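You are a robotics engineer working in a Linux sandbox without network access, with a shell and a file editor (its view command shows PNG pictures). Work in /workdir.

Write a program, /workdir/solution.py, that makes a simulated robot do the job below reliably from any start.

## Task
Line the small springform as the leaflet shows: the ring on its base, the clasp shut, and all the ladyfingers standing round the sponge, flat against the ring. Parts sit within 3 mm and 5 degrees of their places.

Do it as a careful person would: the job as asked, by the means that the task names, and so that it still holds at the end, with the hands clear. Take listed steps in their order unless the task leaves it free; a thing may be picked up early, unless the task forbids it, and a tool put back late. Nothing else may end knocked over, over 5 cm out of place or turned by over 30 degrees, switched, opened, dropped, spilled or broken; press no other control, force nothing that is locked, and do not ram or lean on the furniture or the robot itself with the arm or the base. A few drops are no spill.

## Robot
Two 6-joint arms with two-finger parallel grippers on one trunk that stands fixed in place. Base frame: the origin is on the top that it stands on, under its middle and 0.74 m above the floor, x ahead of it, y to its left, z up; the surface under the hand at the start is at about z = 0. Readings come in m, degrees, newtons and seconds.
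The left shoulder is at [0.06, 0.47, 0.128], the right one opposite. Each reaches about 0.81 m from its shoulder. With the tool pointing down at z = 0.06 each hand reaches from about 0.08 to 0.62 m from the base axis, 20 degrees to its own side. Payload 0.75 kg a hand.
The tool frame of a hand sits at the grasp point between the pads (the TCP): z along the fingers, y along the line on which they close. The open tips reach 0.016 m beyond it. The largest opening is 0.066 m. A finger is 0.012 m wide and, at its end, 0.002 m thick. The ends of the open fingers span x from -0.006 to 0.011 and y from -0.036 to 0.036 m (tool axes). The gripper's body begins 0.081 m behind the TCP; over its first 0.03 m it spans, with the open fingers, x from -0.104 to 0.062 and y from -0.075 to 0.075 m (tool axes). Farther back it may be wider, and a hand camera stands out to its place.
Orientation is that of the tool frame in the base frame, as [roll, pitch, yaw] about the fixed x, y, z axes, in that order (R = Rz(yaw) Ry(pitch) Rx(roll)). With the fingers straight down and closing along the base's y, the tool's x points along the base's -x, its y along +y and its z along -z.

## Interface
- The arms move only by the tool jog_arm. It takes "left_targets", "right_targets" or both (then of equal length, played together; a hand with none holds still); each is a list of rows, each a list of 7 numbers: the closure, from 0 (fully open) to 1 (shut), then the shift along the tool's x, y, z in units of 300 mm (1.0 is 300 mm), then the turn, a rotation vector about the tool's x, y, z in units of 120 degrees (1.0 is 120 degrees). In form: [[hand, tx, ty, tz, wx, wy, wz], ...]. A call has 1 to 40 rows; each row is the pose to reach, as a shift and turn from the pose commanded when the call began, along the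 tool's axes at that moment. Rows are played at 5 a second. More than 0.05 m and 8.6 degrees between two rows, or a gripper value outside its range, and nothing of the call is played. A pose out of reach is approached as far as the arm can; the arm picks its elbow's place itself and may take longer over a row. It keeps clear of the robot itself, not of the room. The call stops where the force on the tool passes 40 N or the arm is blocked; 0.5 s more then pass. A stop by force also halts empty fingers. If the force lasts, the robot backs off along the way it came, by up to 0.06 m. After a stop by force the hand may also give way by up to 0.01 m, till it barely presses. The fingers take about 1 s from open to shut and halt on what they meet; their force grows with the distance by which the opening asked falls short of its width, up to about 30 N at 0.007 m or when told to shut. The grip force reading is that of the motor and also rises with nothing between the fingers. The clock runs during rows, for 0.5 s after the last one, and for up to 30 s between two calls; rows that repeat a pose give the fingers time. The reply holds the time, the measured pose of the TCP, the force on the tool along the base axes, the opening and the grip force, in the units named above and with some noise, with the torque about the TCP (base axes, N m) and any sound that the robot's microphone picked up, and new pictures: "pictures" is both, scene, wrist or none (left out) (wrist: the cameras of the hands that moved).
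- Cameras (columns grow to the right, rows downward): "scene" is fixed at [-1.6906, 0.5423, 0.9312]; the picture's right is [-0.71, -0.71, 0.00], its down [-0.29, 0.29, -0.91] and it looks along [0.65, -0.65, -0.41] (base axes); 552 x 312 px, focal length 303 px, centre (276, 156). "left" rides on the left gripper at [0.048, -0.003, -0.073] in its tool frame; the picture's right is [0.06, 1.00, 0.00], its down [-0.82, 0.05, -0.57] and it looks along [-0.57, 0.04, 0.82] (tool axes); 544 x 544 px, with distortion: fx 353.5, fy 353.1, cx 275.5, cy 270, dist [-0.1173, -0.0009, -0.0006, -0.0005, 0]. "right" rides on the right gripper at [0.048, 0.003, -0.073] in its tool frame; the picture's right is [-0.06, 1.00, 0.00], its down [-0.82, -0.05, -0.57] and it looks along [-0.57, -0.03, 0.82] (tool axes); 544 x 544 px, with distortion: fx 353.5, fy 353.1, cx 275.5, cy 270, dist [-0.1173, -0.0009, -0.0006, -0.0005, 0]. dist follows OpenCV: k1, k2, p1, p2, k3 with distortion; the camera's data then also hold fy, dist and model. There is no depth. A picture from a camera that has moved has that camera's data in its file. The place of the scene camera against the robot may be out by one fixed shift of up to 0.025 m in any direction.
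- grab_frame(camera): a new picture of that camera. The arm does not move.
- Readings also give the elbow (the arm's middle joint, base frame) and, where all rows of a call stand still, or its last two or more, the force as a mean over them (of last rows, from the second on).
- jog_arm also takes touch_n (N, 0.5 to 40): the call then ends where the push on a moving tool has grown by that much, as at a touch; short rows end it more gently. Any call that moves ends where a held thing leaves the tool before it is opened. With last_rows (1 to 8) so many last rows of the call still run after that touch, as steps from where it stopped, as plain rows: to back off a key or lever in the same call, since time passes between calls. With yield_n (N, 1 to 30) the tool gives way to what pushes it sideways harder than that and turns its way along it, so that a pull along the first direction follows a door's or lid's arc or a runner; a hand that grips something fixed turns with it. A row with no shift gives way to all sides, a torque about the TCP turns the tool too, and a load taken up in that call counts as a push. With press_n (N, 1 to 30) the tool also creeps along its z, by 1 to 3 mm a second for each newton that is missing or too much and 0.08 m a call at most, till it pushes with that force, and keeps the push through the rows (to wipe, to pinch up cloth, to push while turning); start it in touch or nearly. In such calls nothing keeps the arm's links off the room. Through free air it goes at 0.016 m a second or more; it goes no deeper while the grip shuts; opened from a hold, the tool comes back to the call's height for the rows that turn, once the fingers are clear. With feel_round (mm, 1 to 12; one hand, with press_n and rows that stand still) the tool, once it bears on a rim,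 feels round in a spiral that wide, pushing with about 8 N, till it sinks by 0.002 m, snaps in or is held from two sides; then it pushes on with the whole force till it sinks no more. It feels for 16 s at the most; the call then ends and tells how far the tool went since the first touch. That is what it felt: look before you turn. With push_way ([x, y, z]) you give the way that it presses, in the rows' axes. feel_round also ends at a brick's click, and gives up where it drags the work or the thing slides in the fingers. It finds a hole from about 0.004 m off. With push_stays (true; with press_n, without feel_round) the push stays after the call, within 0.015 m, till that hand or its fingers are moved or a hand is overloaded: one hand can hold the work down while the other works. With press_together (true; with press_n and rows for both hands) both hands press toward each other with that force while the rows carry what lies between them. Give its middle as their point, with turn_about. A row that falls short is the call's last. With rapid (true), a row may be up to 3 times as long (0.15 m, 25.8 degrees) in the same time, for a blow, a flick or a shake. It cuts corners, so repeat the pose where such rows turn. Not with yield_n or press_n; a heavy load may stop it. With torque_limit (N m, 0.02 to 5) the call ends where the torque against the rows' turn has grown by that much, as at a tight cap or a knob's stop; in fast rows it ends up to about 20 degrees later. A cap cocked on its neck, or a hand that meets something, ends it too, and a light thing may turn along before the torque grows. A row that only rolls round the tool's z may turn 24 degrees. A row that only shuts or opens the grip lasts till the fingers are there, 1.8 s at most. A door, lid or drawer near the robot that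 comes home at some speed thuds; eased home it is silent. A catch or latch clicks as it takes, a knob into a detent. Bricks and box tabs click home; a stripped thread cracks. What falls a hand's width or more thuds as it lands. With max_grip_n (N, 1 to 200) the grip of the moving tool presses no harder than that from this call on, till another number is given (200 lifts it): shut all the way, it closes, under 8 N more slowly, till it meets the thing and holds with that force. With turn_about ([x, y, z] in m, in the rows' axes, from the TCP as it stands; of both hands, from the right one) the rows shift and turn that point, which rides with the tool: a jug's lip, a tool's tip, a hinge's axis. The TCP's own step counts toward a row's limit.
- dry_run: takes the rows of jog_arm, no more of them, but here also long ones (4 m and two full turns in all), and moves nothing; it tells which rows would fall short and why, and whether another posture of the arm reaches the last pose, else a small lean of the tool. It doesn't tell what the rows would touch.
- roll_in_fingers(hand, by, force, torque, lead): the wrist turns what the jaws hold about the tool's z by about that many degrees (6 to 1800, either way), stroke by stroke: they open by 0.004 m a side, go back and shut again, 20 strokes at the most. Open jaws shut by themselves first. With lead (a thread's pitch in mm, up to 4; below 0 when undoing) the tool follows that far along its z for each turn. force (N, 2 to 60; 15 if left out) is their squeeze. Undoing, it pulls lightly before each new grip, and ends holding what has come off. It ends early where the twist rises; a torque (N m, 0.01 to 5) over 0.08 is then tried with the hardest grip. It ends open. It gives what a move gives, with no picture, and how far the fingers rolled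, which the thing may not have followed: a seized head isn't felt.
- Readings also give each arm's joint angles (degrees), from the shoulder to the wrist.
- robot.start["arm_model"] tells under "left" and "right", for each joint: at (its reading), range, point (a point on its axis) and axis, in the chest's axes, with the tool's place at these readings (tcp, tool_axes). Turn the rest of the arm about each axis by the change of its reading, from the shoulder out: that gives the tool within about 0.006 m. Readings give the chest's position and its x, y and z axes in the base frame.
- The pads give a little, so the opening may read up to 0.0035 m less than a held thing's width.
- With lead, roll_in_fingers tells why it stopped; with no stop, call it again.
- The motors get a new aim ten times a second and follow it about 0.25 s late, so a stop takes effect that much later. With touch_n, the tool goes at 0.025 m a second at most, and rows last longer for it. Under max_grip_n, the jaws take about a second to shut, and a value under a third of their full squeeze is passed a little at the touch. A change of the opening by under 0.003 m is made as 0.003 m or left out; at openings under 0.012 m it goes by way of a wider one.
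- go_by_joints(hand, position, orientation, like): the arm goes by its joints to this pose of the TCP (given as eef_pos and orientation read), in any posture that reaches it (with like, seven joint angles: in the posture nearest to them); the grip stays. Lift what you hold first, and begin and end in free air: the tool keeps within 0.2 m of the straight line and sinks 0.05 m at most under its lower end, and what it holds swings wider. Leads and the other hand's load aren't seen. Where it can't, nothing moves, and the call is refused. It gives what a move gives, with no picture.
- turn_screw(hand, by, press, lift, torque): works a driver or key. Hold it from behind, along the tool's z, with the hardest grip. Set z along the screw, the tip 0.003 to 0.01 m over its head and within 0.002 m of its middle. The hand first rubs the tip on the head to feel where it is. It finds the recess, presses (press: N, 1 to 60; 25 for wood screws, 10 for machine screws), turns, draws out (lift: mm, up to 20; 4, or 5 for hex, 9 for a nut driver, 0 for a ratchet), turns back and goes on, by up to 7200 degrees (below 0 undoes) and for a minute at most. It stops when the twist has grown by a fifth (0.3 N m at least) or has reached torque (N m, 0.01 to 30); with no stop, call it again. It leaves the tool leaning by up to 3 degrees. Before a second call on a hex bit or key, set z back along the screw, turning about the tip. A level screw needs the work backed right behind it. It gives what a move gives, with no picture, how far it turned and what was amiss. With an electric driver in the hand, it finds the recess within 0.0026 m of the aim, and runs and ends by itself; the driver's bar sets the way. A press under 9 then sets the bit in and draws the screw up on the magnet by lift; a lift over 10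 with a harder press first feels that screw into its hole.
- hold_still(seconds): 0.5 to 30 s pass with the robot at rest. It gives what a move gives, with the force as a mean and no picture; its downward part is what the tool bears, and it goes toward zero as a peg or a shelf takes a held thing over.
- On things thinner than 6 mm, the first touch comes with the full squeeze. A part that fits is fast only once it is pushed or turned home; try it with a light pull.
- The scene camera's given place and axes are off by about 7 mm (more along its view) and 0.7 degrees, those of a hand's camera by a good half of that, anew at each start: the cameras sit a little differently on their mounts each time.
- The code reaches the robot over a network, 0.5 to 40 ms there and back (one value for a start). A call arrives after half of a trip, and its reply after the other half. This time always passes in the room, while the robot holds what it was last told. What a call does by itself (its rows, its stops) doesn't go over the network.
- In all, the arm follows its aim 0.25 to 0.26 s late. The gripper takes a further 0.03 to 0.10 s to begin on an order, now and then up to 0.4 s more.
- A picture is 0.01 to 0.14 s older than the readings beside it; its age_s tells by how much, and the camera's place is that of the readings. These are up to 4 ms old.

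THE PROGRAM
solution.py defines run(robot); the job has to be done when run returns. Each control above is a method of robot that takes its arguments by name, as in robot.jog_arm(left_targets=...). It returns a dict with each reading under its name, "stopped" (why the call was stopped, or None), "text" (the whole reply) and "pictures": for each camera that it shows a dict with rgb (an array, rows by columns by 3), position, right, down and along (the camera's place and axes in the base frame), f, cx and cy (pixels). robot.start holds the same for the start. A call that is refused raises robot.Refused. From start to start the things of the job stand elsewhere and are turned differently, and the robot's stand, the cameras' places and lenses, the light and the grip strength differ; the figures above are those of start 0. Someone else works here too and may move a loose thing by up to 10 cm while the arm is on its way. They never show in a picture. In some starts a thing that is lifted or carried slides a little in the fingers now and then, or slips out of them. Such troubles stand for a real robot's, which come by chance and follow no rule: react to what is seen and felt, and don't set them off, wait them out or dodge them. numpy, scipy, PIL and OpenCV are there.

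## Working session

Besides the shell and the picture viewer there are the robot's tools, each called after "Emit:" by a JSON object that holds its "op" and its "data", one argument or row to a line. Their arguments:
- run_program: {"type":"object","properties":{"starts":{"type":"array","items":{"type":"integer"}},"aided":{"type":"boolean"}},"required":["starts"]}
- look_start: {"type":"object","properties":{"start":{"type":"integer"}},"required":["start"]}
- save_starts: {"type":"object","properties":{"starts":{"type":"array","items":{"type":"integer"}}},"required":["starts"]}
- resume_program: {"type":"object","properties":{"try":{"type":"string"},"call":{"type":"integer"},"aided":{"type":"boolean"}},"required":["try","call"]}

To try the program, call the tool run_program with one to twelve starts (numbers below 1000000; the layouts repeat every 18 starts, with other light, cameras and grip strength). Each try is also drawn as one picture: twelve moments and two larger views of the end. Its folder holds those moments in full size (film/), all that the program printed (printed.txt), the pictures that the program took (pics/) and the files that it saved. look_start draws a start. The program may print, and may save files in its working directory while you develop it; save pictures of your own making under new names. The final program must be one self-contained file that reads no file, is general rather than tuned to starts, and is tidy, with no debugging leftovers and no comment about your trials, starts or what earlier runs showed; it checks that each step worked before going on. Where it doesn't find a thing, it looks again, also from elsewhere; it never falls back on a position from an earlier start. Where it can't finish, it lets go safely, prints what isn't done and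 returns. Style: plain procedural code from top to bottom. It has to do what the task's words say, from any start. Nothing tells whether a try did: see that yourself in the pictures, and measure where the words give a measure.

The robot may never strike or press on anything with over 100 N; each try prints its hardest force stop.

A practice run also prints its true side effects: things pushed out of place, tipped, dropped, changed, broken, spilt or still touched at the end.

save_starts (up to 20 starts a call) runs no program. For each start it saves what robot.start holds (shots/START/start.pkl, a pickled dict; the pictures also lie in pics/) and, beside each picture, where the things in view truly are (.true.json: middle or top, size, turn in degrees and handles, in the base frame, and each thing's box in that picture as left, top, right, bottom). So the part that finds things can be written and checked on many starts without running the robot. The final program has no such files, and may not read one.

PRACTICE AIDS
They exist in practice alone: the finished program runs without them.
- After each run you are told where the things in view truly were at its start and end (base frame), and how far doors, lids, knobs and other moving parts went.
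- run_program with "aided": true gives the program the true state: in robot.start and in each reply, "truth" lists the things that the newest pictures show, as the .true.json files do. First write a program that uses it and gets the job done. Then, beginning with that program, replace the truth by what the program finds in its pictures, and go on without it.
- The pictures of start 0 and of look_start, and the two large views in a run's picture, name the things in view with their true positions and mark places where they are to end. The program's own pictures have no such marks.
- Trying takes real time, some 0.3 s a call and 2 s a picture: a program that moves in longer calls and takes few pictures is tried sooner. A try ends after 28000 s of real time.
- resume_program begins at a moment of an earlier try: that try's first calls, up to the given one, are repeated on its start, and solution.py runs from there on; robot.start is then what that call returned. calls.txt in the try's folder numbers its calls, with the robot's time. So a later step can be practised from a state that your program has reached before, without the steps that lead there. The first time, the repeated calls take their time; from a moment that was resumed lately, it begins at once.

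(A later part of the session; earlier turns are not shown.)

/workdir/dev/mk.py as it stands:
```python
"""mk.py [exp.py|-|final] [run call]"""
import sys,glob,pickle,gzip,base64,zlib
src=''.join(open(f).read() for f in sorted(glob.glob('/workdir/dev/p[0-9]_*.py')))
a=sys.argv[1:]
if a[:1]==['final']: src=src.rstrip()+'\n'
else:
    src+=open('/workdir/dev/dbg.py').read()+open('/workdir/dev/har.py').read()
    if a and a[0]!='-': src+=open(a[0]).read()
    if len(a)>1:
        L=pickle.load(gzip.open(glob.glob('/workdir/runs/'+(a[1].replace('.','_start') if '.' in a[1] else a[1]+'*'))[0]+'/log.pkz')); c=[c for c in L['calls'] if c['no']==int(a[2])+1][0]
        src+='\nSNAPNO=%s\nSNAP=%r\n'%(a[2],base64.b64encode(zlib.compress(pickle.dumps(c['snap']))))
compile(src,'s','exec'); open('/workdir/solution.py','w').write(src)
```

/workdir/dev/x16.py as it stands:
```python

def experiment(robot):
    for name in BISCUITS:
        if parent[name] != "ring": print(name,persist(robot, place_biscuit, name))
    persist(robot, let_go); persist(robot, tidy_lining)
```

```bash
cd /workdir/dev && cat p3_find.py p4_pan.py
```

```text
# ---------------------------------------------------------------- looking round

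def begin(robot):
    """Take the first readings, and learn from the fingers how the cameras sit."""
    belief[:], spread[:] = 0, 0
    parent.clear()
    take_readings(robot.start)
    for hand in HANDS:
        picture = robot.start["pictures"][hand]
        spread[INDEX[hand], INDEX[hand]] = ARM_SIGMA ** 2
        mount[hand] = inverse(forward(hand, joints[hand])) @ picture_pose(picture)
        last_look[hand], opening[hand] = joints[hand], FULL_OPENING
        aim[hand] = forward(hand, joints[hand] - JOINT_SAG)
        attach(hand + " fingers", hand, np.eye(4), 0.1, 0.1)
        fit(view_of(picture, hand), hand + " fingers")


def spot(name):
    return place_of(name)[:3, 3]


def held_by(hand):
    return next((name for name in ["ring"] + BISCUITS if parent.get(name) == hand), None)


def standing_in(holder):
    return [name for name in BISCUITS if parent.get(name) == holder]


def still_holds(hand):
    return width[hand] > (0.8 if held_by(hand) == "ring" else 6.5)


def take_hold(name, hand, frame, mm, degrees):
    """Note that the fingers have shut on a thing, which sits about so in them."""
    taken_at[hand] = tool_pose(hand)
    attach(name, hand, frame, 0.1, 0.1)
    loosen(name, mm, degrees, inverse(frame))
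    need(still_holds(hand), "the %s is not between the fingers" % name)


def lose(name):
    """Note that a thing now lies somewhere under the place where it last was."""
    attach(name, None, flat(*spot(name)[:2], 0, heading(place_of(name))), 30, 10)


def gentle_squeeze():
    """The force for a ladyfinger, which goes by the grippers' strength as felt on the ring."""
    return max(full_squeezes) / 4


def within_reach(hand, goal):
    """The goal, drawn toward the shoulder if it is too far off."""
    back = flat(*(5 * unit(shoulder(hand)[:2] - goal[:2, 3])))
    for _ in range(20):
        if np.linalg.norm(wrist_of(hand, reading_for(hand, goal))) < MAX_STRETCH - 2:
            break
        goal = back @ goal
    return goal


def safe_height(hand):
    return CARRYING_HEIGHT if held_by(hand) in BISCUITS else CRUISING_HEIGHT


def rise(robot, hand, height):
    here = tool_pose(hand)
    if here[2, 3] < height - 8:
        move(robot, hand, within_reach(hand, raised(here, height - here[2, 3])), 15)


def travel(robot, hand, goal, height=None):
    """Go to a pose by way of a height that clears everything on the table; the other hand makes room."""
    other = HANDS[hand == "left"]
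    if np.linalg.norm((spot(other) - goal[:3, 3])[:2]) < 280 and abs(spot(other)[1]) < 400:
        park(robot, other)
    height = height or safe_height(hand)
    rise(robot, hand, height)
    if goal[2, 3] < height - 8:
        move(robot, hand, within_reach(hand, raised(goal, height - goal[2, 3])))
    hover(robot, hand, goal, 25, leeway=8)


def park(robot, hand):
    travel(robot, hand, pointing_down(290, -440 * SIDE[hand], 230, 0))


def viewpoint(hand, point, distance, yaw, pitches):
    """A tool pose from which the camera sees the point, at the first pitch that the arm allows."""
    for pitch in np.array(pitches) * DEG:
        frame = pointing_down(0, 0, 0, yaw, pitch)
        frame[:3, 3] = point - apply(frame @ mount[hand], distance * unit(np.array([0, -0.25, 1])))
        frame[2, 3] = max(frame[2, 3], safe_height(hand))
        if in_reach(hand, frame, 4) and np.linalg.norm((frame @ mount[hand])[:2, 3]) > 110:
            return frame
    return None


def look_from(robot, hand, frame):
    rise(robot, hand, safe_height(hand))
    if not held_by(hand):
        opening[hand] = FULL_OPENING
    travel(robot, hand, frame)
    return look(robot, hand)


def viewpoints(hand, point, distance, turns=(0, 35, -35, 70, -70, 100, -100), pitches=FROM_ABOVE):
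    """Viewpoints from several sides, first from the arm's own."""
    outward = bearing(point - shoulder(hand))
    frames = [viewpoint(hand, point, distance, outward + turn * DEG, pitches) for turn in turns]
    return [frame for frame in frames if frame is not None]


def find(robot, hand, name):
    """Look for a thing where it last was, then over one part of the table after another."""
    last = [spot(name)[:2]] if name in parent else []
    for x, y in last + SEARCH_PLACES[name]:
        for frame in sorted(viewpoints(hand, np.array([x, y, 0.0]), 330), key=lambda frame: frame[0, 0])[:1]:
            view = look_from(robot, hand, frame)
            if find_in(view, name, (x, y), 180):
                return view
    raise Trouble("the %s was not found" % name)


def see_pan(view, moved=0.1):
    """Match the ring, the base under it and the ladyfingers in it, allowing that they have moved by
    so many mm, and name what was seen. Ladyfingers hide too much of the ring for it to be matched."""
    parts, lining = carriers("ring")[::-1], standing_in("ring")
    loosen(parts[0], (moved, moved, 0), 0)
    if lining or held_by("right"):
        parts = parts[:1]
    seen = [name for name in parts if fit(view, name, share=0.5, least=20)]
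    return seen + [name for name in lining if seen and fit(view, name, share=0.82, least=20)]


def find_clasp(robot, hand, angles, looks=1):
    """Find the ring or the pan anew, and how its clasp is turned, from where the fingers do not hide it."""
    lowest, seen = carriers("ring")[-1], 0
    for attempt in range(4 + looks):
        frames = viewpoints(hand, apply(place_of("ring"), (0, -25 * ("lever" in parent), 30)), 220 if seen else 260)
        need(frames, "the %s is out of the %s camera's sight" % (lowest, hand))
        toward = unit(apply(place_of("ring"), (-20, -70, 0)) - spot("ring"))
        order = np.argsort([0.06 * k - abs(frame[:3, 0] @ toward + 0.2) for k, frame in enumerate(frames)])
        view = look_from(robot, hand, frames[order[attempt % len(frames)]])
        if not (see_pan(view, 0.1 if seen else 4) or find_in(view, lowest, spot(lowest), 130)):
            view = find(robot, hand, lowest)
        seen += bool(fit(view, "lever", share=0.75, least=24) if seen else find_lever(view, angles))
        if seen == looks:
            break
    need(seen, "the clasp was not found")


def see_held(robot, name, slide=0.2):
    """Look how a thing sits in the fingers. If it is not seen there, it may have slid or swung in them."""
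    hand = parent[name]
    view, memory = look(robot, hand), remember()
    need(still_holds(hand), "the %s has slipped out" % name)
    for mm, share in ((slide, 0.7), (3, 0.75), (8, 0.8), (slide, 0.5)):
        loosen(name, (mm / 2, slide / 2, mm), (slide, 2 * mm, slide), relative(hand, name))
        if fit(view, name, share):
            break
        recall(memory)
    return view


# ---------------------------------------------------------------- the ring and its clasp

def pinch(x, y, z, yaw, pitch=0.0):
    """The tool pose that has the middle of the pads at this point."""
    return pointing_down(x, y, z, yaw, pitch) @ pose((-PAD_MIDDLE, 0, 0))


def wall_grip(azimuth, side, pitch=0.0, radius=RING_INSIDE + 0.7):
    """A pose astride the ring's wall, in the ring's frame."""
    return flat(0, 0, 0, azimuth) @ pinch(radius, 0, WALL_GRIP_HEIGHT, side * np.pi / 2, pitch)


def ring_seat():
    """Where the ring is to sit, with its clasp where the left hand can work it."""
    return flat(*spot("base")[:2], FLANGE_TOP, bearing(shoulder("left") - spot("base")) + 125 * DEG)


def choose_wall_grip(hand, ring_poses, azimuths):
    for pitch in (0, 15, 30):
        for azimuth in azimuths:
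            for side in (-1, 1):
                hold = wall_grip(azimuth * DEG, side, pitch * DEG)
                if all(in_reach(hand, raised(ring @ hold, 45), 6) for ring in ring_poses):
                    return hold
    raise Trouble("the ring cannot be taken within the %s arm's reach" % hand)


def come_astride(robot, hold, gap):
    """Bring the left hand's open fingers down on both sides of the ring's wall."""
    opening["left"] = gap
    travel(robot, "left", place_of("ring") @ raised(hold, 45))
    for go, height in ((hover, 28), (move, 0)):
        need(see_pan(look(robot, "left"), 1), "the ring has been moved")
        go(robot, "left", place_of("ring") @ raised(hold, height), 8)
    need(relative("left", "ring")[2, 3] < hold[2, 3] + 4, "the fingers did not get down beside the wall")


def see_ring_on_base(robot):
    """Measure from two sides how the ring lies on or against the base."""
    attach("ring", "base", relative("ring", "base"), 7, (8, 8, 2))
    frames = viewpoints("left", spot("ring"), 250, (35, -35), ASLANT)
    for frame in frames:
        view = look_from(robot, "left", frame)
        loosen("base", (1, 1, 0), 0)
        fit(view, "base", share=0.5)
        if not fit(view, "ring"):
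            lose("ring")
            del parent["base"]
            raise Trouble("the ring is not seen on the base")


def take_ring(robot):
    if parent.get("ring") != "base":
        find(robot, "left", "ring")
        if np.linalg.norm(spot("ring") - spot("base")) < BEAD_RADIUS + FLANGE_RADIUS:
            see_ring_on_base(robot)
    find_clasp(robot, "left", ANY_ANGLE)
    hold = choose_wall_grip("left", [place_of("ring"), ring_seat()], (-150, -170, -40, 160, -15, 130, 15, 100, 50))
    come_astride(robot, hold, 30)
    need(see_pan(look(robot, "left")), "the ring has been moved")
    grip(robot, "left", 0)
    need(width["left"] < 6, "the fingers did not shut on the ring's wall")
    take_hold("ring", "left", inverse(hold), (0.4, 0.3, 1), (1, 0.7, 0.7))
    loosen("ring", 0, (0, 0, 2))
    full_squeezes.append(squeeze["left"])


def lower_ring(robot):
    """Carry the ring over the base and lower it, looking at both after each step."""
    rise(robot, "left", WALL_GRIP_HEIGHT + 50)
    see_held(robot, "ring")
    for height in (45, 30, 20, 11, 4, -2):
        held = relative("ring", "left")
        move(robot, "left", raised(ring_seat(), height) @ inverse(held), 15 if height > 40 else 5, held[:3, 3])
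        if height > 10 and not fit(see_held(robot, "ring"), "base"):
            find(robot, "left", "base")
            raise Trouble("the base has been moved")
    grip(robot, "left", 18)
    attach("ring", "base", relative("ring", "base"), 2, 2)


def put_ring_back(robot):
    travel(robot, "left", raised(taken_at["left"], 20))
    move(robot, "left", taken_at["left"], 5)
    grip(robot, "left", 18)
    lose("ring")
    rise(robot, "left", CRUISING_HEIGHT)


def ring_is_seated():
    ring = relative("ring", "base")
    return np.linalg.norm(ring[:3, 3] - (0, 0, FLANGE_TOP)) < 2.5 and lean(ring) < 1.7 * DEG


def set_ring_on_base(robot):
    if held_by("left") and not in_reach("left", raised(ring_seat(), 45) @ relative("left", "ring"), 2):
        put_ring_back(robot)
        del parent["base"]
    if "base" not in parent:
        find(robot, "left", "base")
    if parent.get("ring") != "left":
        take_ring(robot)
    lower_ring(robot)
    see_ring_on_base(robot)
    need(ring_is_seated(), "the ring does not sit on the base")
    sounds.clear()
    ring = relative("ring", "base")
    attach("ring", "base", flat(*ring[:2, 3], FLANGE_TOP, heading(ring)), (0.5, 0.5, 0.1), (0.05, 0.05, 2))


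def lever_push(angle, spin):
    """Tool pose and opening with one finger behind the lever and the other just inside the wall."""
    touch = apply(lever_pose(angle), (37, 2.7, 0))
    radius = np.hypot(*touch[:2])
    gap = radius - RING_INSIDE + 5
    return wall_grip(bearing(touch) + 6.5 / radius - spin, 1, 0, radius - gap / 2), gap


def lever_pinch():
    """A pose astride the lever's end and the wall, a little askew for more leverage."""
    end = apply(lever_pose(5 * DEG), (48.7, 5.3, 0))
    return flat(*end[:2], 0, bearing(end) + 10 * DEG) @ pinch(-13, 0, WALL_GRIP_HEIGHT, np.pi / 2)


def swing_lever(robot):
    """Push the lever round till it snaps over. The ring turns along a little, and the hand follows it."""
    start = clasp_angle()
    come_astride(robot, *lever_push(start, -6 * DEG))
    loosen("ring", (2, 2, 0), 0)
    for angle in np.linspace(start, 12 * DEG, 8)[1:]:
        hold, opening["left"] = lever_push(angle, 0.22 * (start - angle))
        move(robot, "left", place_of("ring") @ hold, 4)
    grip(robot, "left", opening["left"] + 6)


def shut_clasp(robot):
    """Swing the lever to the wall, then pinch its end against the wall till it clicks."""
    find_clasp(robot, "left", ANY_ANGLE)
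    for _ in range(3):
        if clasp_angle() > 14 * DEG:
            swing_lever(robot)
            find_clasp(robot, "left", ANY_ANGLE)
    need(clasp_angle() <= 14 * DEG, "the lever did not swing over")
    come_astride(robot, lever_pinch(), 42)
    loosen("ring", (2, 2, 0), 0)
    grip(robot, "left", 0, rows=6)
    grip(robot, "left", 36)
    find_clasp(robot, "left", ANY_ANGLE)
    clicked = any("click" in sound for sound in sounds)
    need(clasp_angle() < (5 if clicked else 1.5) * DEG, "the clasp did not click shut")


# ---------------------------------------------------------------- sliding the pan to the right hand

def room_at(points):
    """How far a pan standing at these points is from the rack and from the robot's post."""
    beside = np.abs((points - spot("rack")[:2]) @ place_of("rack")[:2, :2]) - RACK_HALF
    return np.minimum(np.linalg.norm(beside.clip(0), axis=-1), np.linalg.norm(points, axis=-1) - POST_RADIUS) - FLANGE_RADIUS


def plan_slide():
    """A way with one bend to a free spot that both hands reach."""
    start = spot("base")[:2]
    grid = np.mgrid[130:341:10, -160:161:10].reshape(2, -1).T.astype(float)
    left, right = (np.linalg.norm(grid - shoulder(hand)[:2], axis=1) for hand in HANDS)
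    merit = 4 * room_at(grid).clip(None, 30) - (right - 420).clip(0) - 2 * (left - 570).clip(0)
    goal = grid[np.argmax(merit - 0.05 * np.linalg.norm(grid - start, axis=1))]
    parts = np.linspace(0.1, 1, 10)[:, None, None]
    room = room_at(np.vstack([start + parts * (grid - start), goal + parts * (grid - goal)])).min(0)
    length = np.linalg.norm(grid - start, axis=1) + np.linalg.norm(grid - goal, axis=1)
    return grid[np.argmax(10 * room.clip(None, 30) - length)], goal


def slide_pan(robot):
    """Take the pan by its wall with the left hand and slide it over the table."""
    find_clasp(robot, "left", SHUT)
    park(robot, "right")
    stops = [flat(x, y, FLANGE_TOP - 1, heading(place_of("ring"))) for x, y in plan_slide()]
    nearest = (bearing(shoulder("left") - stops[-1][:3, 3]) - heading(stops[-1])) / DEG
    azimuths = [azimuth for azimuth in range(-55, 225, 10)
                if all(abs(wrap(azimuth * DEG - SLOTS[name])) > 45 * DEG for name in standing_in("ring"))]
    azimuths.sort(key=lambda azimuth: abs(wrap((azimuth - nearest) * DEG)))
    come_astride(robot, choose_wall_grip("left", [place_of("ring")] + stops, azimuths), 18)
    grip(robot, "left", 0)
    hold, base = relative("left", "ring"), relative("base", "left")
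    try:
        for stop in stops:
            way = (stop @ hold)[:2, 3] - spot("left")[:2]
            for part in np.linspace(1, 0, int(np.linalg.norm(way) / 40) + 2)[1:]:
                move(robot, "left", flat(*(-part * way)) @ stop @ hold, 8)
    finally:
        base = tool_pose("left") @ base
        attach("base", None, flat(*base[:2, 3], 0, heading(base)), (3, 3, 0.2), (0.05, 0.05, 3))
        loosen("ring", (2, 2, 0), 0)
    grip(robot, "left", 18)
    rise(robot, "left", 110)
    need(see_pan(look(robot, "left")), "the pan did not slide along")


def pan_is_handy():
    """Whether the right hand reaches all the places in the pan that are still empty."""
    places = [apply(place_of("ring") @ flat(0, 0, 0, SLOTS[name]), (SLOT_RADIUS, 0, 0))
              for name in BISCUITS if parent[name] != "ring"]
    return all(np.linalg.norm((place - shoulder("right"))[:2]) < SLOT_REACH for place in places)


def ready_pan(robot):
    """Bring the pan where the right hand reaches all round it, and measure how it is turned."""
    if "rack" not in parent:
        find(robot, "right", "rack")
    if not pan_is_handy():
        slide_pan(robot)
    park(robot, "left")
    find_clasp(robot, "right", SHUT, looks=3)
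    need(pan_is_handy(), "the pan is out of the right hand's reach")
```

```bash
cd /workdir/dev && cat dbg.py har.py x13.py x15.py ev.py; python3 mk.py x16.py 037.55 377; ls /workdir/runs | tail -8
```

```text
# ================= development hooks (not part of the final program)
import pickle as _pk, sys as _sys, time as _time, os as _os, traceback as _tb
np.set_printoptions(precision=2,suppress=True,linewidth=220)
DBG=dict(views=[],fits=[],calls=0,t=0,out=None,truth=None)
def say(*a):
    if DBG['out'] is None: DBG['out']=open('say.txt','a')
    print('[c%d v%d t%.0f]'%(DBG['calls'],len(DBG['views'])-1,DBG['t']),*a,file=DBG['out']); DBG['out'].flush()
def six(F):
    t=twist(F); return '(%.1f %.1f %.1f | %.1f %.1f %.1f)'%(*t[:3],*(t[3:]/DEG))
def desc(F): return '(%.1f %.1f %.1f yaw %.1f lean %.1f)'%(*F[:3,3],heading(F)/DEG,lean(F)/DEG)
def snapshot(): return dict(mem=remember(),tabs={k:dict(globals()[k]) for k in ('joints','width','squeeze','opening','aim','mount','last_look','taken_at')},full=list(full_squeezes))
def restore(s):
    recall(s['mem']); full_squeezes[:]=s.get('full') or [4*s['tabs']['squeeze'].get('gentle',6)]
    for k,v in s['tabs'].items():
        if k in globals(): globals()[k].clear(); globals()[k].update(v)
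_view_of=view_of
def view_of(picture,hand):
    v=_view_of(picture,hand)
    DBG['views'].append(dict(picture=picture,hand=hand,fits=[],call=DBG['calls'],truth=DBG['truth'],tool=tool_pose(hand),snap=snapshot()))
    return v
_fit=fit
def fit(view,name,*a,**k):
    loc={}
    def prof(frame,ev,arg):
        if ev=='return' and frame.f_code is _fit.__code__: loc.update(frame.f_locals)
        return prof
    def tr(frame,ev,arg):
        if frame.f_code is _fit.__code__: frame.f_trace_lines=False; return prof
    p0=visible_edges(view,name)[0]; F0=in_camera(view,name)
    rec=DBG['views'][-1]
    if not rec['fits']: rec['snap']=snapshot()
    _sys.settrace(tr)
    try: ok=_fit(view,name,*a,**k)
    finally: _sys.settrace(None)
    f=dict(name=name,ok=ok,p0=p0,args=(a,k))
    if 'miss' in loc and len(loc['pixels'])==len(loc['miss']):
        good=loc['found']&(np.abs(loc['miss'])<1.3); f.update(p=loc['pixels'],good=good,place=place_of(name),rel=relative(name,parent[name]),parent=parent[name])
        say('  fit',name,'OK' if ok else 'FAIL','n%d q%.2f chi%.0f'%(len(good),good.mean(),loc['pull']@loc['doubt']@loc['pull']),'d%.1f'%np.linalg.norm((inverse(F0)@in_camera(view,name))[:3,3]),(six if parent[name] in HANDS else desc)(relative(name,parent[name])),parent[name] or '')
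    else: say('  fit',name,'unseen',len(p0))
    rec['fits'].append(f); rec['tool']=tool_pose(view['hand'])
    return ok
def overlay(rec,k=1.0,marks=True):
    im=cv2.resize(rec['picture']['rgb'][:,:,::-1],None,fx=k,fy=k,interpolation=cv2.INTER_AREA if k<1 else cv2.INTER_CUBIC)
    for f in rec['fits'] if marks else []:
        if 'p' in f:
            for p,g in zip(f['p'],f['good']): cv2.circle(im,tuple(int(x) for x in ((p+.5)*k-.5)*16),14,((0,255,0) if f['ok'] else (0,255,255)) if g else (0,0,255),-1,cv2.LINE_AA,4)
        if not f['ok']:
            for p in f['p0']: cv2.circle(im,tuple(int(x) for x in ((p+.5)*k-.5)*16),10,(255,0,255),-1,cv2.LINE_AA,4)
    return im

class Spy:
    def __init__(s,r): s.r=r; s.start=r.start; s.Refused=r.Refused; s.calls=[]; DBG['truth']=r.start.get('truth')
    def __getattr__(s,n):
        def f(**k):
            s.calls.append(dict(n=n,k=k,snap=snapshot(),no=DBG['calls']+1))
            r=getattr(s.r,n)(**k); DBG['calls']+=1; DBG['t']=r.get('time',DBG['t'])
            if r.get('truth'): DBG['truth']=r['truth']
            s.calls[-1]['r']={a:b for a,b in r.items() if a!='pictures'}
            if n!='grab_frame':
                DBG['last']=r
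                x=[l for l in r['text'].split('\n') if not l.startswith(('time','left_','right_','chest')) and 'joints allow' not in l]
                if x or r['stopped']: say('!!',r['stopped'],x)
            return r
        return f
_move=move
def move(robot,hand,goal,*a,**k):
    try: _move(robot,hand,goal,*a,**k)
    finally:
        T=tool_pose(hand); tip=k.get('tip',(0,0,FINGERTIP)); r=DBG.get('last',robot.start)
        say('move',hand,goal[:3,3].round(1),'yaw %.0f'%(wrap(heading(goal)+np.pi)/DEG),'err',(apply(T,tip)-apply(goal,tip)).round(1),(twist(T@inverse(goal))[3:]/DEG).round(1),'F',r[hand+'_ft_force'],'w %.1f'%width[hand])
_grip=grip
def grip(robot,hand,*a,**k):
    _grip(robot,hand,*a,**k); r=DBG['last']; say('grip',hand,a,k,'w %.1f'%width[hand],'f',r[hand+'_finger_force'],'F',r[hand+'_ft_force'])
def tell(*names):
    say('   TRUTH',*['%s %s y%.0f %s;'%(t['name'].split()[-1],[round(x*1000) for x in t['centre']],t.get('yaw',0),t.get('tilt',t.get('now'))) for t in DBG['truth'] or [] if t['name'].split()[-1] in names])
def check(name):
    O=inverse(flat(*spot('base')[:2],0,heading(place_of('ring')))); F=O@place_of(name); T=DBG['truth'] or []; msg=''
    for t in T: DBG[t['name']]=t
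    az=bearing(F[:3,3]); ax=flat(0,0,0,-az)[:3,:3]@F[:3,2]
    if T and 'small pan base' in DBG:
        yaw=DBG['small pan ring']['yaw']*DEG
        R=inverse(flat(*np.array(DBG['small pan base']['centre'][:2])*1000,0,yaw)); B=[(apply(R,np.array(t['centre'])*1000),t) for t in T if t['name']=='ladyfinger']
        if B: p,t=min(B,key=lambda b:np.linalg.norm(b[0]-F[:3,3])); msg='TRUE r %.1f az %.1f z %.0f tilt %s yaw %.1f dtool %.1f %.1f'%(np.hypot(*p[:2]),bearing(p)/DEG,p[2],t['tilt'],wrap(2*(t['yaw']*DEG-yaw-bearing(p)-np.pi/2))/2/DEG,*((p-F[:3,3])@(O@tool_pose('right'))[:3,:2]))
    say('   CHECK',name,'r %.1f az %.1f z %.1f out %.1f tang %.1f yaw %.1f'%(np.hypot(*F[:2,3]),az/DEG,F[2,3],ax[0]/DEG,ax[1]/DEG,wrap(2*(heading(F)-az-np.pi/2))/2/DEG),msg)
_in_place=in_place
def in_place(name,*a):
    if a[0]!=1.4: check(name)
    return _in_place(name,*a)
_print=print
def print(*a,**k):
    if 'file' not in k: say('PRINT',*a)
    _print(*a,**k)
_run=globals().get('run')
def run(robot):
    spy=Spy(robot)
    try:
        if 'SNAP' in globals():
            import base64,zlib; restore(_pk.loads(zlib.decompress(base64.b64decode(SNAP)))); take_readings(robot.start) if robot.start.get('left_eef_pos') else 0; DBG['calls']=SNAPNO
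        globals().get('experiment',_run)(spy)
    except Exception: say(_tb.format_exc()); _print(_tb.format_exc()[-80:])
    spy.calls.append(dict(n='end',snap=snapshot(),no=DBG['calls']+1))
    for rec in DBG['views']:
        rec['picture']=dict(rec['picture'],rgb=cv2.imencode('.png',rec['picture']['rgb'])[1])
    import gzip
    with gzip.open('log.pkz','wb',1) as f: _pk.dump(dict(views=DBG['views'],calls=spy.calls),f)

class Dropper:
    """dev only: opens the fingers in the course of the next move, and tells it as a slip"""
    def __init__(s,r): s.r=r; s.start=r.start; s.Refused=r.Refused; s.part=None
    def __getattr__(s,n): return getattr(s.r,n)
    def jog_arm(s,**k):
        if s.part is None: return s.r.jog_arm(**k)
        key=[a for a in k if a.endswith('targets')][0]; R=k[key]; n=max(len(R)-1,1); i=int(round(s.part*(n-1))); s.part=None
        R=[list(r) for r in (R+R[-1:]*2)[:i+2]]
        for r in R[max(i-1,0):]: r[0]=1-(width[key[:-8]]+7)/66
        r=s.r.jog_arm(**dict(k,**{key:R})); say('DROPPED at row',i,'of',n)
        r=s.r.jog_arm(**{key:[[R[-1][0],0,0,-0.1,0,0,0],[R[-1][0],0,0,-0.1,0,0,0]]})
        r=s.r.jog_arm(**{key:[[1,0,0,0,0,0,0]]})
        return dict(r,stopped='the held thing left the tool')
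def experiment(robot):
    robot=Dropper(robot); seed=int(abs(robot.start['right_eef_pos'][0])*1e4); rng=np.random.default_rng(seed); G=globals()
    plan={'ring':int(rng.integers(0,3))}; plan.update({BISCUITS[k]:s for k,s in zip(rng.permutation(12),PLAN)}); say('PLAN',plan)
    count={}; _m=G['move']
    def move(r,hand,goal,*a,**k):
        n=held_by(hand)
        if n in plan:
            count[n]=count.get(n,-1)+1
            if count[n]==plan[n]: robot.part=rng.uniform(.3,1); say('PRINT DROP',n,plan.pop(n),'%.1f'%robot.part)
        _m(r,hand,goal,*a,**k)
    G['move']=move; _run(robot)
PLAN=(0,0,0,2)

class Dropper:
    """dev only: opens the fingers in the course of the next move, and tells it as a slip"""
    def __init__(s,r): s.r=r; s.start=r.start; s.Refused=r.Refused; s.part=None
    def __getattr__(s,n): return getattr(s.r,n)
    def jog_arm(s,**k):
        if s.part is None: return s.r.jog_arm(**k)
        key=[a for a in k if a.endswith('targets')][0]; R=k[key]; n=max(len(R)-1,1); i=int(round(s.part*(n-1))); s.part=None
        R=[list(r) for r in (R+R[-1:]*2)[:i+2]]
        for r in R[max(i-1,0):]: r[0]=1-(width[key[:-8]]+7)/66
        r=s.r.jog_arm(**dict(k,**{key:R})); say('DROPPED at row',i,'of',n)
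        r=s.r.jog_arm(**{key:[[R[-1][0],0,0,-0.1,0,0,0],[R[-1][0],0,0,-0.1,0,0,0]]})
        r=s.r.jog_arm(**{key:[[1,0,0,0,0,0,0]]})
        return dict(r,stopped='the held thing left the tool')
def experiment(robot):
    robot=Dropper(robot); seed=int(abs(robot.start['right_eef_pos'][0])*1e4); rng=np.random.default_rng(seed); G=globals()
    plan={}; plan.update({BISCUITS[k]:s for k,s in zip(rng.permutation(12),PLAN)}); say('PLAN',plan)
    count={}; _m=G['move']
    def move(r,hand,goal,*a,**k):
        n=held_by(hand)
        if n in plan:
            count[n]=count.get(n,-1)+1
            if count[n]==plan[n]: robot.part=rng.uniform(.1,.9); say('PRINT DROP',n,plan.pop(n),'%.1f'%robot.part)
        _m(r,hand,goal,*a,**k)
    G['move']=move; _run(robot)
PLAN=(1,)
"""ev.py runprefix: troubles and the true errors at the last check"""
import sys,glob,re,numpy as np
for d in sorted(glob.glob('/workdir/runs/%s*'%sys.argv[1].replace('.','_start')),key=lambda d:int(d.split('start')[-1])):
    S=open(d+'/say.txt').read().split('\n'); out=[]; last={}
    for l in S:
        if 'PRINT' in l: out.append(re.sub(r' t\d+\] PRINT( Trying again:| Trouble:)?',']',l).replace('ladyfinger ','L'))
        if 'Traceback' in l: out.append('CRASH')
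        if 'heard' in l and 'click' not in l: out.append(l[:70])
        m=re.search(r'CHECK ladyfinger (\d+) r (\S+) az (\S+) .* yaw (\S+) TRUE r (\S+) az (\S+) z (\S+) tilt (\S+)(?: yaw (\S+))?',l)
        if m: last[int(m[1])]=[float(x or 0) for x in m.groups()[1:]]
    msg=''
    if last:
        k=np.array(sorted(last)); A=np.array([last[i] for i in k]); w=lambda a:(a+180)%360-180
        daz=w(A[:,4]-15-30*k); e=np.hypot(A[:,3]-55.2,daz*0.963)
        msg='n%d r %.1f..%.1f daz %.1f..%.1f (est bias %.1f) maxerr %.1f tilt %d yaw %.1f'%(len(k),A[:,3].min(),A[:,3].max(),daz.min(),daz.max(),np.mean(w(A[:,4]-A[:,1])),e.max(),A[:,6].max(),np.abs(A[:,7]+daz).max())
    print(d.split('/')[-1],msg,*out,sep=' | ')
036_start57
036_start58
037_start55
037_start59
037_start60
037_start61
037_start62
037_start63
```

Emit:
{"op": "resume_program", "data": {
  "try": "037_start55",
  "call": 377,
  "aided": true
}}

```text
start 55: the program ran to its end; ended at 620 s after 75 calls; force stops 0; side effects: none; picture: runs/038_start55/film.png
truly, at the start (base frame, m): small pan base middle [0.268, -0.04, 0.015], turned -171.0 degrees; small pan ring middle [0.251, 0.347, 0.026], turned -60.0 degrees; ladyfinger middle [0.324, -0.356, 0.052], turned 169.0 degrees; ladyfinger middle [0.331, -0.321, 0.052], turned 169.0 degrees; ladyfinger middle [0.338, -0.285, 0.052], turned 169.0 degrees; ladyfinger middle [0.344, -0.25, 0.052], turned 169.0 degrees; ladyfinger middle [0.351, -0.215, 0.052], turned 169.0 degrees; ladyfinger middle [0.358, -0.179, 0.052], turned 169.0 degrees; ladyfinger middle [0.269, -0.346, 0.052], turned 169.0 degrees; ladyfinger middle [0.276, -0.31, 0.052], turned 169.0 degrees; ladyfinger middle [0.283, -0.275, 0.052], turned 169.0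 degrees; ladyfinger middle [0.289, -0.24, 0.052], turned 169.0 degrees; ladyfinger middle [0.296, -0.204, 0.052], turned 169.0 degrees; ladyfinger middle [0.303, -0.169, 0.052], turned 169.0 degrees; striped tea towel middle [0.37, -0.48, 0.023], its own corners [[0.37, -0.512, 0.001], [0.48, -0.42, 0.009], [0.367, -0.425, 0.039], [0.214, -0.569, 0.001]], 21% lying open; biscuit rack middle [0.313, -0.263, 0.015], turned -101.0 degrees
truly, at the end (base frame, m): small pan base middle [0.206, -0.083, 0.015], turned -167.0 degrees; small pan ring middle [0.206, -0.082, 0.029], turned -132.0 degrees; ladyfinger middle [0.181, -0.131, 0.049], turned 153.0 degrees; ladyfinger middle [0.159, -0.112, 0.049], turned 123.0 degrees; ladyfinger middle [0.151, -0.086, 0.049], turned -88.0 degrees; ladyfinger middle [0.157, -0.058, 0.049], turned -117.0 degrees; ladyfinger middle [0.176, -0.037, 0.049], turned -147.0 degrees; ladyfinger middle [0.203, -0.028, 0.049], turned -178.0 degrees; ladyfinger middle [0.231, -0.033, 0.049], turned 152.0 degrees; ladyfinger middle [0.252, -0.055, 0.049], turned 122.0 degrees; ladyfinger middle [0.261, -0.081, 0.049], turned -88.0 degrees; ladyfinger middle [0.255, -0.109, 0.049], turned -117.0 degrees; ladyfinger middle [0.236, -0.129, 0.049], turned -149.0 degrees; ladyfinger middle [0.209, -0.138, 0.049], turned -177.0 degrees; small pan clasp middle [0.163, -0.025, 0.031], turned to 0.0 degrees (shut 0.0, open 90.0); biscuit rack middle [0.306, -0.271, 0.015], turned -100.0 degrees
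truly, parts that move: small pan clasp turns from 0 (shut) to 90 (open) degrees: 0 at the start, 0 to 0 on the way, 0 at the end
ladyfinger 2 True
```

```bash
cd /workdir/dev && python3 mk.py x16.py 037.61 386 && grep -E "PRINT|grip|!!" ../runs/038_start55/say.txt | cut -c1-150 | head -30
```

```text
[c390 v4 t531] grip right (np.float64(29.0),) {'rows': 1} w 28.8 f 0.1 F [1.1, -0.6, 2.2]
[c391 v4 t532] grip right (0, 8.25) {} w 26.9 f 9.1 F [2.1, 1.3, 3.6]
[c402 v8 t549] grip right (40.9, 8.25) {} w 40.6 f 0.0 F [1.0, 0.7, 2.6]
[c411 v10 t562] grip right (np.float64(29.0),) {'rows': 1} w 28.8 f 0.1 F [0.1, 0.9, 5.0]
[c412 v10 t563] grip right (0, 8.25) {} w 26.9 f 8.3 F [1.2, 1.3, 1.9]
[c424 v14 t581] grip right (40.9, 8.25) {} w 41.0 f 0.0 F [1.8, -0.2, 2.2]
[c431 v16 t590] grip right (np.float64(11.0),) {'rows': 1} w 11.2 f 0.0 F [1.7, 1.1, 2.5]
[c432 v16 t592] grip right (0, 8.25) {} w 9.3 f 9.7 F [1.5, 1.3, 4.1]
[c444 v21 t606] grip right (23.0, 8.25) {} w 23.0 f 0.2 F [-1.0, -2.5, -0.5]
[c446 v22 t607] PRINT ladyfinger 2 True
```

Emit:
{"op": "resume_program", "data": {
  "try": "037_start61",
  "call": 386,
  "aided": true
}}

```text
start 61: the program ran to its end; ended at 638 s after 76 calls; force stops 0; side effects: none; picture: runs/039_start61/film.png
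truly, at the start (base frame, m): small pan base middle [0.342, 0.083, 0.015], turned 179.0 degrees; small pan ring middle [0.221, 0.352, 0.026], turned -40.0 degrees; ladyfinger middle [0.291, -0.291, 0.052], turned 159.0 degrees; ladyfinger middle [0.304, -0.258, 0.052], turned 159.0 degrees; ladyfinger middle [0.317, -0.224, 0.052], turned 159.0 degrees; ladyfinger middle [0.33, -0.191, 0.052], turned 159.0 degrees; ladyfinger middle [0.343, -0.157, 0.052], turned 159.0 degrees; ladyfinger middle [0.356, -0.124, 0.052], turned 159.0 degrees; ladyfinger middle [0.239, -0.271, 0.052], turned 159.0 degrees; ladyfinger middle [0.252, -0.238, 0.052], turned 159.0 degrees; ladyfinger middle [0.264, -0.204, 0.052], turned 159.0 degrees; ladyfinger middle [0.277, -0.171, 0.052], turned 159.0 degrees; ladyfinger middle [0.29, -0.137, 0.052], turned 159.0 degrees; ladyfinger middle [0.303, -0.103, 0.052], turned 159.0 degrees; springform leaflet middle [0.559, 0.014, 0.133], turned -84.0 degrees; biscuit rack middle [0.297, -0.197, 0.015], turned -111.0 degrees
truly, at the end (base frame, m): small pan base middle [0.173, -0.071, 0.015], turned -176.0 degrees; small pan ring middle [0.173, -0.071, 0.029], turned -122.0 degrees; ladyfinger middle [0.157, -0.124, 0.049], turned 163.0 degrees; ladyfinger middle [0.133, -0.109, 0.049], turned 134.0 degrees; ladyfinger middle [0.12, -0.084, 0.049], turned 102.0 degrees; ladyfinger middle [0.12, -0.055, 0.049], turned -108.0 degrees; ladyfinger middle [0.135, -0.031, 0.049], turned -138.0 degrees; ladyfinger middle [0.26, -0.194, 0.035], turned 148.0 degrees; ladyfinger middle [0.189, -0.019, 0.049], turned 162.0 degrees; ladyfinger middle [0.212, -0.034, 0.049], turned 132.0 degrees; ladyfinger middle [0.226, -0.061, 0.049], turned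 104.0 degrees; ladyfinger middle [0.225, -0.088, 0.049], turned -107.0 degrees; ladyfinger middle [0.211, -0.112, 0.049], turned -136.0 degrees; ladyfinger middle [0.186, -0.124, 0.049], turned -167.0 degrees; small pan clasp middle [0.12, -0.023, 0.031], turned to 0.0 degrees (shut 0.0, open 90.0); biscuit rack middle [0.295, -0.205, 0.015], turned -111.0 degrees
truly, parts that move: small pan clasp turns from 0 (shut) to 90 (open) degrees: 0 at the start, 0 to 0 on the way, 0 at the end; cream bakery box right side turns from 90 (shut) to 0 (open) degrees: 0 at the start, 0 to 0 on the way, 0 at the end
Trouble: the right arm was stopped: stopped in row 7 (right hand): the held thing left the tool; the commanded pose is now the measured one
Trouble: the right hand cannot reach [ 285. -164.  178.]
Trouble: the right hand cannot reach [ 285. -163.  178.]
Trouble: the right hand cannot reach [ 285. -163.  178.]
Trouble: the right hand cannot reach [ 285. -163.  178.]
Trouble: the right hand cannot reach [ 285. -163.  178.]
ladyfinger 7 False
```

```bash
cd /workdir/dev && grep -vE "fit (base|ladyfinger ([1-689]|1[0-2]) )" ../runs/039_start61/say.txt | cut -c1-170 | awk 'NR>0' | tail -90; cat sm.py
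```

```text
[c449 v22 t608]   fit ladyfinger 7 FAIL n31 q0.39 chi2 d0.0 (-34.9 -29.9 43.8 yaw -48.1 lean 20.0) ring
[c449 v22 t608]   fit ladyfinger 7 unseen 0
[c449 v22 t608]   fit ladyfinger 7 FAIL n80 q0.44 chi2 d0.0 (269.5 -192.5 5.0 yaw 145.0 lean 90.0) 
[c449 v22 t608]   fit ladyfinger 7 FAIL n82 q0.46 chi3 d0.0 (269.5 -192.5 5.0 yaw 145.0 lean 90.0) 
[c449 v22 t608]   fit ladyfinger 7 FAIL n83 q0.46 chi4 d0.0 (269.5 -192.5 5.0 yaw 145.0 lean 90.0) 
[c449 v22 t608]   fit ladyfinger 7 FAIL n79 q0.34 chi3 d0.0 (281.5 -172.5 5.0 yaw 150.0 lean 90.0) 
[c449 v22 t608]   fit ladyfinger 7 FAIL n80 q0.46 chi4 d0.0 (281.5 -172.5 5.0 yaw 150.0 lean 90.0) 
[c449 v22 t608]   fit ladyfinger 7 FAIL n82 q0.28 chi8 d0.0 (281.5 -172.5 5.0 yaw 150.0 lean 90.0) 
[c449 v22 t608]   fit ladyfinger 7 FAIL n80 q0.39 chi4 d0.0 (261.5 -206.5 5.0 yaw 150.0 lean 90.0) 
[c449 v22 t608]   fit ladyfinger 7 FAIL n84 q0.31 chi3 d0.0 (261.5 -206.5 5.0 yaw 150.0 lean 90.0) 
[c449 v22 t608]   fit ladyfinger 7 FAIL n83 q0.31 chi7 d0.0 (261.5 -206.5 5.0 yaw 150.0 lean 90.0) 
[c449 v22 t608]   fit ladyfinger 7 OK n90 q0.90 chi0 d2.1 (267.5 -192.5 37.0 yaw 148.0 lean 90.1) 
[c449 v22 t608]   fit ladyfinger 7 OK n92 q0.92 chi1 d0.8 (267.8 -192.4 36.7 yaw 148.0 lean 90.6) 
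[c449 v22 t608]   fit ladyfinger 7 OK n96 q0.93 chi1 d0.8 (267.6 -192.4 36.9 yaw 148.0 lean 90.5) 
[c449 v22 t608] move right [ 285.1 -163.1  178. ] yaw 54 err [-62.5  -2.8  -5. ] [ 18.  -34.5 -70.3] F [-2.2, -6.0, -3.3] w 65.8
[c449 v22 t608] PRINT Trouble: the right hand cannot reach [ 285. -163.  178.]
[c450 v22 t613] move right [ 268.9 -184.1  204.6] yaw 53 err [ 1.1  0.2 -1.1] [-0.2 -0.2 -0.1] F [-5.9, -6.5, -2.8] w 65.8
[c451 v23 t613]   fit rack OK n203 q0.98 chi2 d0.9 (302.8 -204.3 0.4 yaw -111.9 lean 0.1) 
[c452 v23 t617] move right [ 283.6 -238.7  178.2] yaw 113 err [ 0.7 -1.   2.7] [ 0.3 -0.4  0.2] F [4.1, 5.8, 1.6] w 65.8
[c453 v24 t617]   fit rack OK n176 q0.88 chi1 d0.4 (302.9 -204.3 0.4 yaw -111.9 lean 0.1) 
[c454 v24 t622] move right [ 221.8 -175.   178.2] yaw -17 err [-1.3  2.  -1.4] [ 0.3  0.1 -0. ] F [-2.9, -7.0, -2.8] w 65.8
[c455 v25 t622]   fit rack OK n147 q0.65 chi2 d0.9 (302.9 -204.3 0.4 yaw -111.9 lean 0.1) 
[c455 v25 t622]   fit ladyfinger 7 FAIL n30 q0.47 chi6 d0.0 (18.0 -28.0 52.0 yaw 90.0 lean 0.0) rack
[c455 v25 t622]   fit ladyfinger 7 FAIL n40 q0.12 chi3 d0.0 (18.0 -28.0 52.0 yaw 90.0 lean 0.0) rack
[c455 v25 t622]   fit ladyfinger 7 FAIL n43 q0.47 chi4 d0.0 (18.0 -28.0 52.0 yaw 90.0 lean 0.0) rack
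[c455 v25 t622]   fit ladyfinger 7 FAIL n31 q0.45 chi4 d0.0 (26.3 -28.0 50.8 yaw 90.0 lean 16.0) rack
[c455 v25 t622]   fit ladyfinger 7 FAIL n34 q0.26 chi4 d0.0 (26.3 -28.0 50.8 yaw 90.0 lean 16.0) rack
[c455 v25 t622]   fit ladyfinger 7 FAIL n51 q0.43 chi7 d0.0 (26.3 -28.0 50.8 yaw 90.0 lean 16.0) rack
[c455 v25 t622]   fit ladyfinger 7 FAIL n33 q0.36 chi1 d0.0 (9.7 -28.0 50.8 yaw 90.0 lean 16.0) rack
[c455 v25 t622]   fit ladyfinger 7 FAIL n55 q0.38 chi26 d0.0 (9.7 -28.0 50.8 yaw 90.0 lean 16.0) rack
[c455 v25 t622]   fit ladyfinger 7 FAIL n47 q0.34 chi5 d0.0 (9.7 -28.0 50.8 yaw 90.0 lean 16.0) rack
[c455 v25 t622]   fit ladyfinger 7 FAIL n32 q0.38 chi5 d0.0 (22.2 -28.0 51.7 yaw 90.0 lean 8.0) rack
[c455 v25 t622]   fit ladyfinger 7 FAIL n30 q0.23 chi7 d0.0 (22.2 -28.0 51.7 yaw 90.0 lean 8.0) rack
[c455 v25 t622]   fit ladyfinger 7 FAIL n48 q0.42 chi12 d0.0 (22.2 -28.0 51.7 yaw 90.0 lean 8.0) rack
[c455 v25 t622]   fit ladyfinger 7 FAIL n27 q0.33 chi4 d0.0 (13.8 -28.0 51.7 yaw 90.0 lean 8.0) rack
[c455 v25 t622]   fit ladyfinger 7 FAIL n47 q0.17 chi10 d0.0 (13.8 -28.0 51.7 yaw 90.0 lean 8.0) rack
[c455 v25 t622]   fit ladyfinger 7 FAIL n43 q0.44 chi6 d0.0 (13.8 -28.0 51.7 yaw 90.0 lean 8.0) rack
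[c455 v25 t622]   fit ladyfinger 7 FAIL n27 q0.48 chi24 d0.0 (-18.0 -28.0 52.0 yaw 90.0 lean 0.0) rack
[c455 v25 t622]   fit ladyfinger 7 FAIL n43 q0.30 chi1 d0.0 (-18.0 -28.0 52.0 yaw 90.0 lean 0.0) rack
[c455 v25 t622]   fit ladyfinger 7 FAIL n43 q0.37 chi4 d0.0 (-18.0 -28.0 52.0 yaw 90.0 lean 0.0) rack
[c455 v25 t622]   fit ladyfinger 7 FAIL n26 q0.23 chi21 d0.0 (-9.7 -28.0 50.8 yaw 90.0 lean 16.0) rack
[c455 v25 t622]   fit ladyfinger 7 FAIL n34 q0.47 chi14 d0.0 (-9.7 -28.0 50.8 yaw 90.0 lean 16.0) rack
[c455 v25 t622]   fit ladyfinger 7 FAIL n47 q0.32 chi2 d0.0 (-9.7 -28.0 50.8 yaw 90.0 lean 16.0) rack
[c455 v25 t622]   fit ladyfinger 7 FAIL n43 q0.53 chi11 d0.0 (-26.3 -28.0 50.8 yaw 90.0 lean 16.0) rack
[c455 v25 t622]   fit ladyfinger 7 FAIL n52 q0.33 chi6 d0.0 (-26.3 -28.0 50.8 yaw 90.0 lean 16.0) rack
[c455 v25 t622]   fit ladyfinger 7 FAIL n50 q0.36 chi10 d0.0 (-26.3 -28.0 50.8 yaw 90.0 lean 16.0) rack
[c455 v25 t622]   fit ladyfinger 7 FAIL n40 q0.30 chi9 d0.0 (-13.8 -28.0 51.7 yaw 90.0 lean 8.0) rack
[c455 v25 t622]   fit ladyfinger 7 FAIL n34 q0.53 chi5 d0.0 (-13.8 -28.0 51.7 yaw 90.0 lean 8.0) rack
[c455 v25 t622]   fit ladyfinger 7 FAIL n44 q0.52 chi11 d0.0 (-13.8 -28.0 51.7 yaw 90.0 lean 8.0) rack
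[c455 v25 t622]   fit ladyfinger 7 FAIL n32 q0.44 chi9 d0.0 (-22.2 -28.0 51.7 yaw 90.0 lean 8.0) rack
[c455 v25 t622]   fit ladyfinger 7 FAIL n44 q0.41 chi14 d0.0 (-22.2 -28.0 51.7 yaw 90.0 lean 8.0) rack
[c455 v25 t622]   fit ladyfinger 7 FAIL n48 q0.44 chi12 d0.0 (-22.2 -28.0 51.7 yaw 90.0 lean 8.0) rack
[c455 v25 t622]   fit ladyfinger 7 unseen 0
[c455 v25 t622]   fit ladyfinger 7 OK n24 q0.62 chi4 d4.8 (-38.8 -35.8 45.3 yaw -50.3 lean 0.1) ring
[c455 v25 t622]   fit ladyfinger 7 unseen 0
[c455 v25 t622]   fit ladyfinger 7 unseen 0
[c455 v25 t622]   fit ladyfinger 7 FAIL n33 q0.42 chi3 d0.0 (-39.4 -33.9 45.3 yaw -48.1 lean 8.0) ring
[c455 v25 t622]   fit ladyfinger 7 unseen 0
[c455 v25 t622]   fit ladyfinger 7 unseen 0
[c455 v25 t622]   fit ladyfinger 7 FAIL n30 q0.50 chi3 d0.0 (-34.9 -29.9 43.8 yaw -48.1 lean 20.0) ring
[c455 v25 t622]   fit ladyfinger 7 unseen 0
[c455 v25 t622]   fit ladyfinger 7 FAIL n80 q0.46 chi1 d0.0 (269.6 -194.4 5.0 yaw 150.0 lean 90.0) 
[c455 v25 t622]   fit ladyfinger 7 FAIL n82 q0.46 chi4 d0.0 (269.6 -194.4 5.0 yaw 150.0 lean 90.0) 
[c455 v25 t622]   fit ladyfinger 7 FAIL n83 q0.45 chi3 d0.0 (269.6 -194.4 5.0 yaw 150.0 lean 90.0) 
[c455 v25 t622]   fit ladyfinger 7 FAIL n79 q0.32 chi2 d0.0 (281.6 -174.4 5.0 yaw 150.0 lean 90.0) 
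[c455 v25 t622]   fit ladyfinger 7 FAIL n80 q0.46 chi5 d0.0 (281.6 -174.4 5.0 yaw 150.0 lean 90.0) 
[c455 v25 t622]   fit ladyfinger 7 FAIL n82 q0.39 chi7 d0.0 (281.6 -174.4 5.0 yaw 150.0 lean 90.0) 
[c455 v25 t622]   fit ladyfinger 7 FAIL n80 q0.45 chi5 d0.0 (261.6 -208.4 5.0 yaw 150.0 lean 90.0) 
[c455 v25 t622]   fit ladyfinger 7 FAIL n84 q0.30 chi4 d0.0 (261.6 -208.4 5.0 yaw 150.0 lean 90.0) 
[c455 v25 t622]   fit ladyfinger 7 FAIL n83 q0.33 chi8 d0.0 (261.6 -208.4 5.0 yaw 150.0 lean 90.0) 
[c455 v25 t622]   fit ladyfinger 7 OK n90 q0.93 chi1 d1.7 (267.6 -192.6 36.7 yaw 148.0 lean 90.2) 
[c455 v25 t622]   fit ladyfinger 7 OK n92 q0.93 chi1 d0.5 (267.8 -192.5 36.4 yaw 148.0 lean 90.6) 
[c455 v25 t622]   fit ladyfinger 7 OK n96 q0.93 chi1 d0.7 (267.6 -192.4 36.6 yaw 147.9 lean 90.5) 
[c455 v25 t622] move right [ 285.1 -163.1  178. ] yaw 54 err [-60.5  -1.6  -4.5] [ 18.6 -34.4 -70.6] F [-2.9, -7.0, -2.8] w 65.8
[c455 v25 t622] PRINT Trouble: the right hand cannot reach [ 285. -163.  178.]
[c455 v25 t622] PRINT ladyfinger 7 False
[c457 v25 t630] move right [211.1 -86.2 191.3] yaw 153 err [ 0.4 -1.  -1.2] [-0.4  0.1 -0.3] F [-2.8, -8.0, -3.6] w 65.8
[c459 v26 t634] move right [158.7 -94.5 191.3] yaw 53 err [-0.1  1.   1.3] [0.1 0.1 0.2] F [3.0, 8.3, 1.6] w 65.8
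[c461 v27 t638] move right [159.7 -41.5 191.3] yaw -47 err [ 0.7 -1.3 -2. ] [-0.4 -0.1 -0.2] F [-0.2, -5.2, -2.0] w 65.8
[c462 v28 t638]    CHECK ladyfinger 1 r 54.9 az 46.1 z 49.9 out -0.0 tang 0.2 yaw -0.3 TRUE r 54.6 az 45.8 z 49 tilt 0 yaw -0.8 dtool 0.4 -0.1
[c462 v28 t638]    CHECK ladyfinger 2 r 55.8 az 75.6 z 49.6 out 0.3 tang 0.0 yaw 0.4 TRUE r 55.9 az 74.8 z 49 tilt 0 yaw 1.2 dtool -0.1 -0.8
[c462 v28 t638]    CHECK ladyfinger 3 r 54.5 az 104.2 z 49.7 out -0.2 tang -0.1 yaw 1.4 TRUE r 54.7 az 103.9 z 49 tilt 0 yaw 1.1 dtool -0.3 -0.2
[c462 v28 t638]    CHECK ladyfinger 4 r 53.9 az 133.4 z 49.7 out 0.3 tang -0.4 yaw 2.4 TRUE r 53.9 az 132.7 z 49 tilt 0 yaw 3.3 dtool -0.6 -0.4
[c462 v28 t638]    CHECK ladyfinger 5 r 54.0 az 165.4 z 49.7 out 0.0 tang 0.0 yaw -0.7 TRUE r 53.8 az 165.5 z 49 tilt 0 yaw -1.5 dtool 0.1 -0.2
[c462 v28 t638]    CHECK ladyfinger 6 r 54.5 az -164.8 z 49.7 out -0.3 tang -0.2 yaw -0.5 TRUE r 54.4 az -165.1 z 49 tilt 0 yaw -0.9 dtool -0.3 0.1
[c462 v28 t638]    CHECK ladyfinger 8 r 55.5 az -104.3 z 49.8 out -0.5 tang 0.2 yaw -1.3 TRUE r 55.2 az -104.5 z 49 tilt 0 yaw -1.5 dtool -0.3 0.1
[c462 v28 t638]    CHECK ladyfinger 9 r 55.5 az -74.5 z 50.0 out -0.4 tang 0.2 yaw -2.2 TRUE r 55.4 az -74.8 z 49 tilt 0 yaw -1.2 dtool 0.0 0.4
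[c462 v28 t638]    CHECK ladyfinger 10 r 55.1 az -44.3 z 49.7 out -0.3 tang 0.3 yaw -1.1 TRUE r 54.6 az -44.2 z 49 tilt 0 yaw -1.8 dtool -0.3 0.4
[c462 v28 t638]    CHECK ladyfinger 11 r 55.1 az -14.2 z 49.4 out 0.1 tang 0.3 yaw -0.5 TRUE r 55.2 az -14.5 z 49 tilt 0 yaw 0.5 dtool 0.2 -0.0
[c462 v28 t638]    CHECK ladyfinger 12 r 55.0 az 15.0 z 49.7 out -0.0 tang 0.1 yaw -0.5 TRUE r 55.4 az 15.2 z 49 tilt 0 yaw -0.2 dtool -0.3 -0.3
"""sm.py ncols scale height run:i,j,a-b ... [nomarks] [gamma]"""
exec(open('/workdir/dev/off.py').read())
R=[];lab=[]
for a in sys.argv[4:]:
    if ':' not in a: continue
    run,ids=a.split(':'); V=load(run.replace('.','_start')+'/../'+run.replace('.','_start') if 0 else run)['views']
    for x in ids.split(','):
        x=list(map(int,x.split('-')))
        for i in range(x[0],min(x[-1]+1,len(V))):
            if 'gamma' in sys.argv: V[i]['picture']['rgb']=(255*(V[i]['picture']['rgb']/255)**0.6).astype(np.uint8)
            R.append(V[i]); lab.append(f'{run}:{i}')
show(R,int(sys.argv[1]),float(sys.argv[2]),int(sys.argv[3]),'nomarks' not in sys.argv,lab)
```

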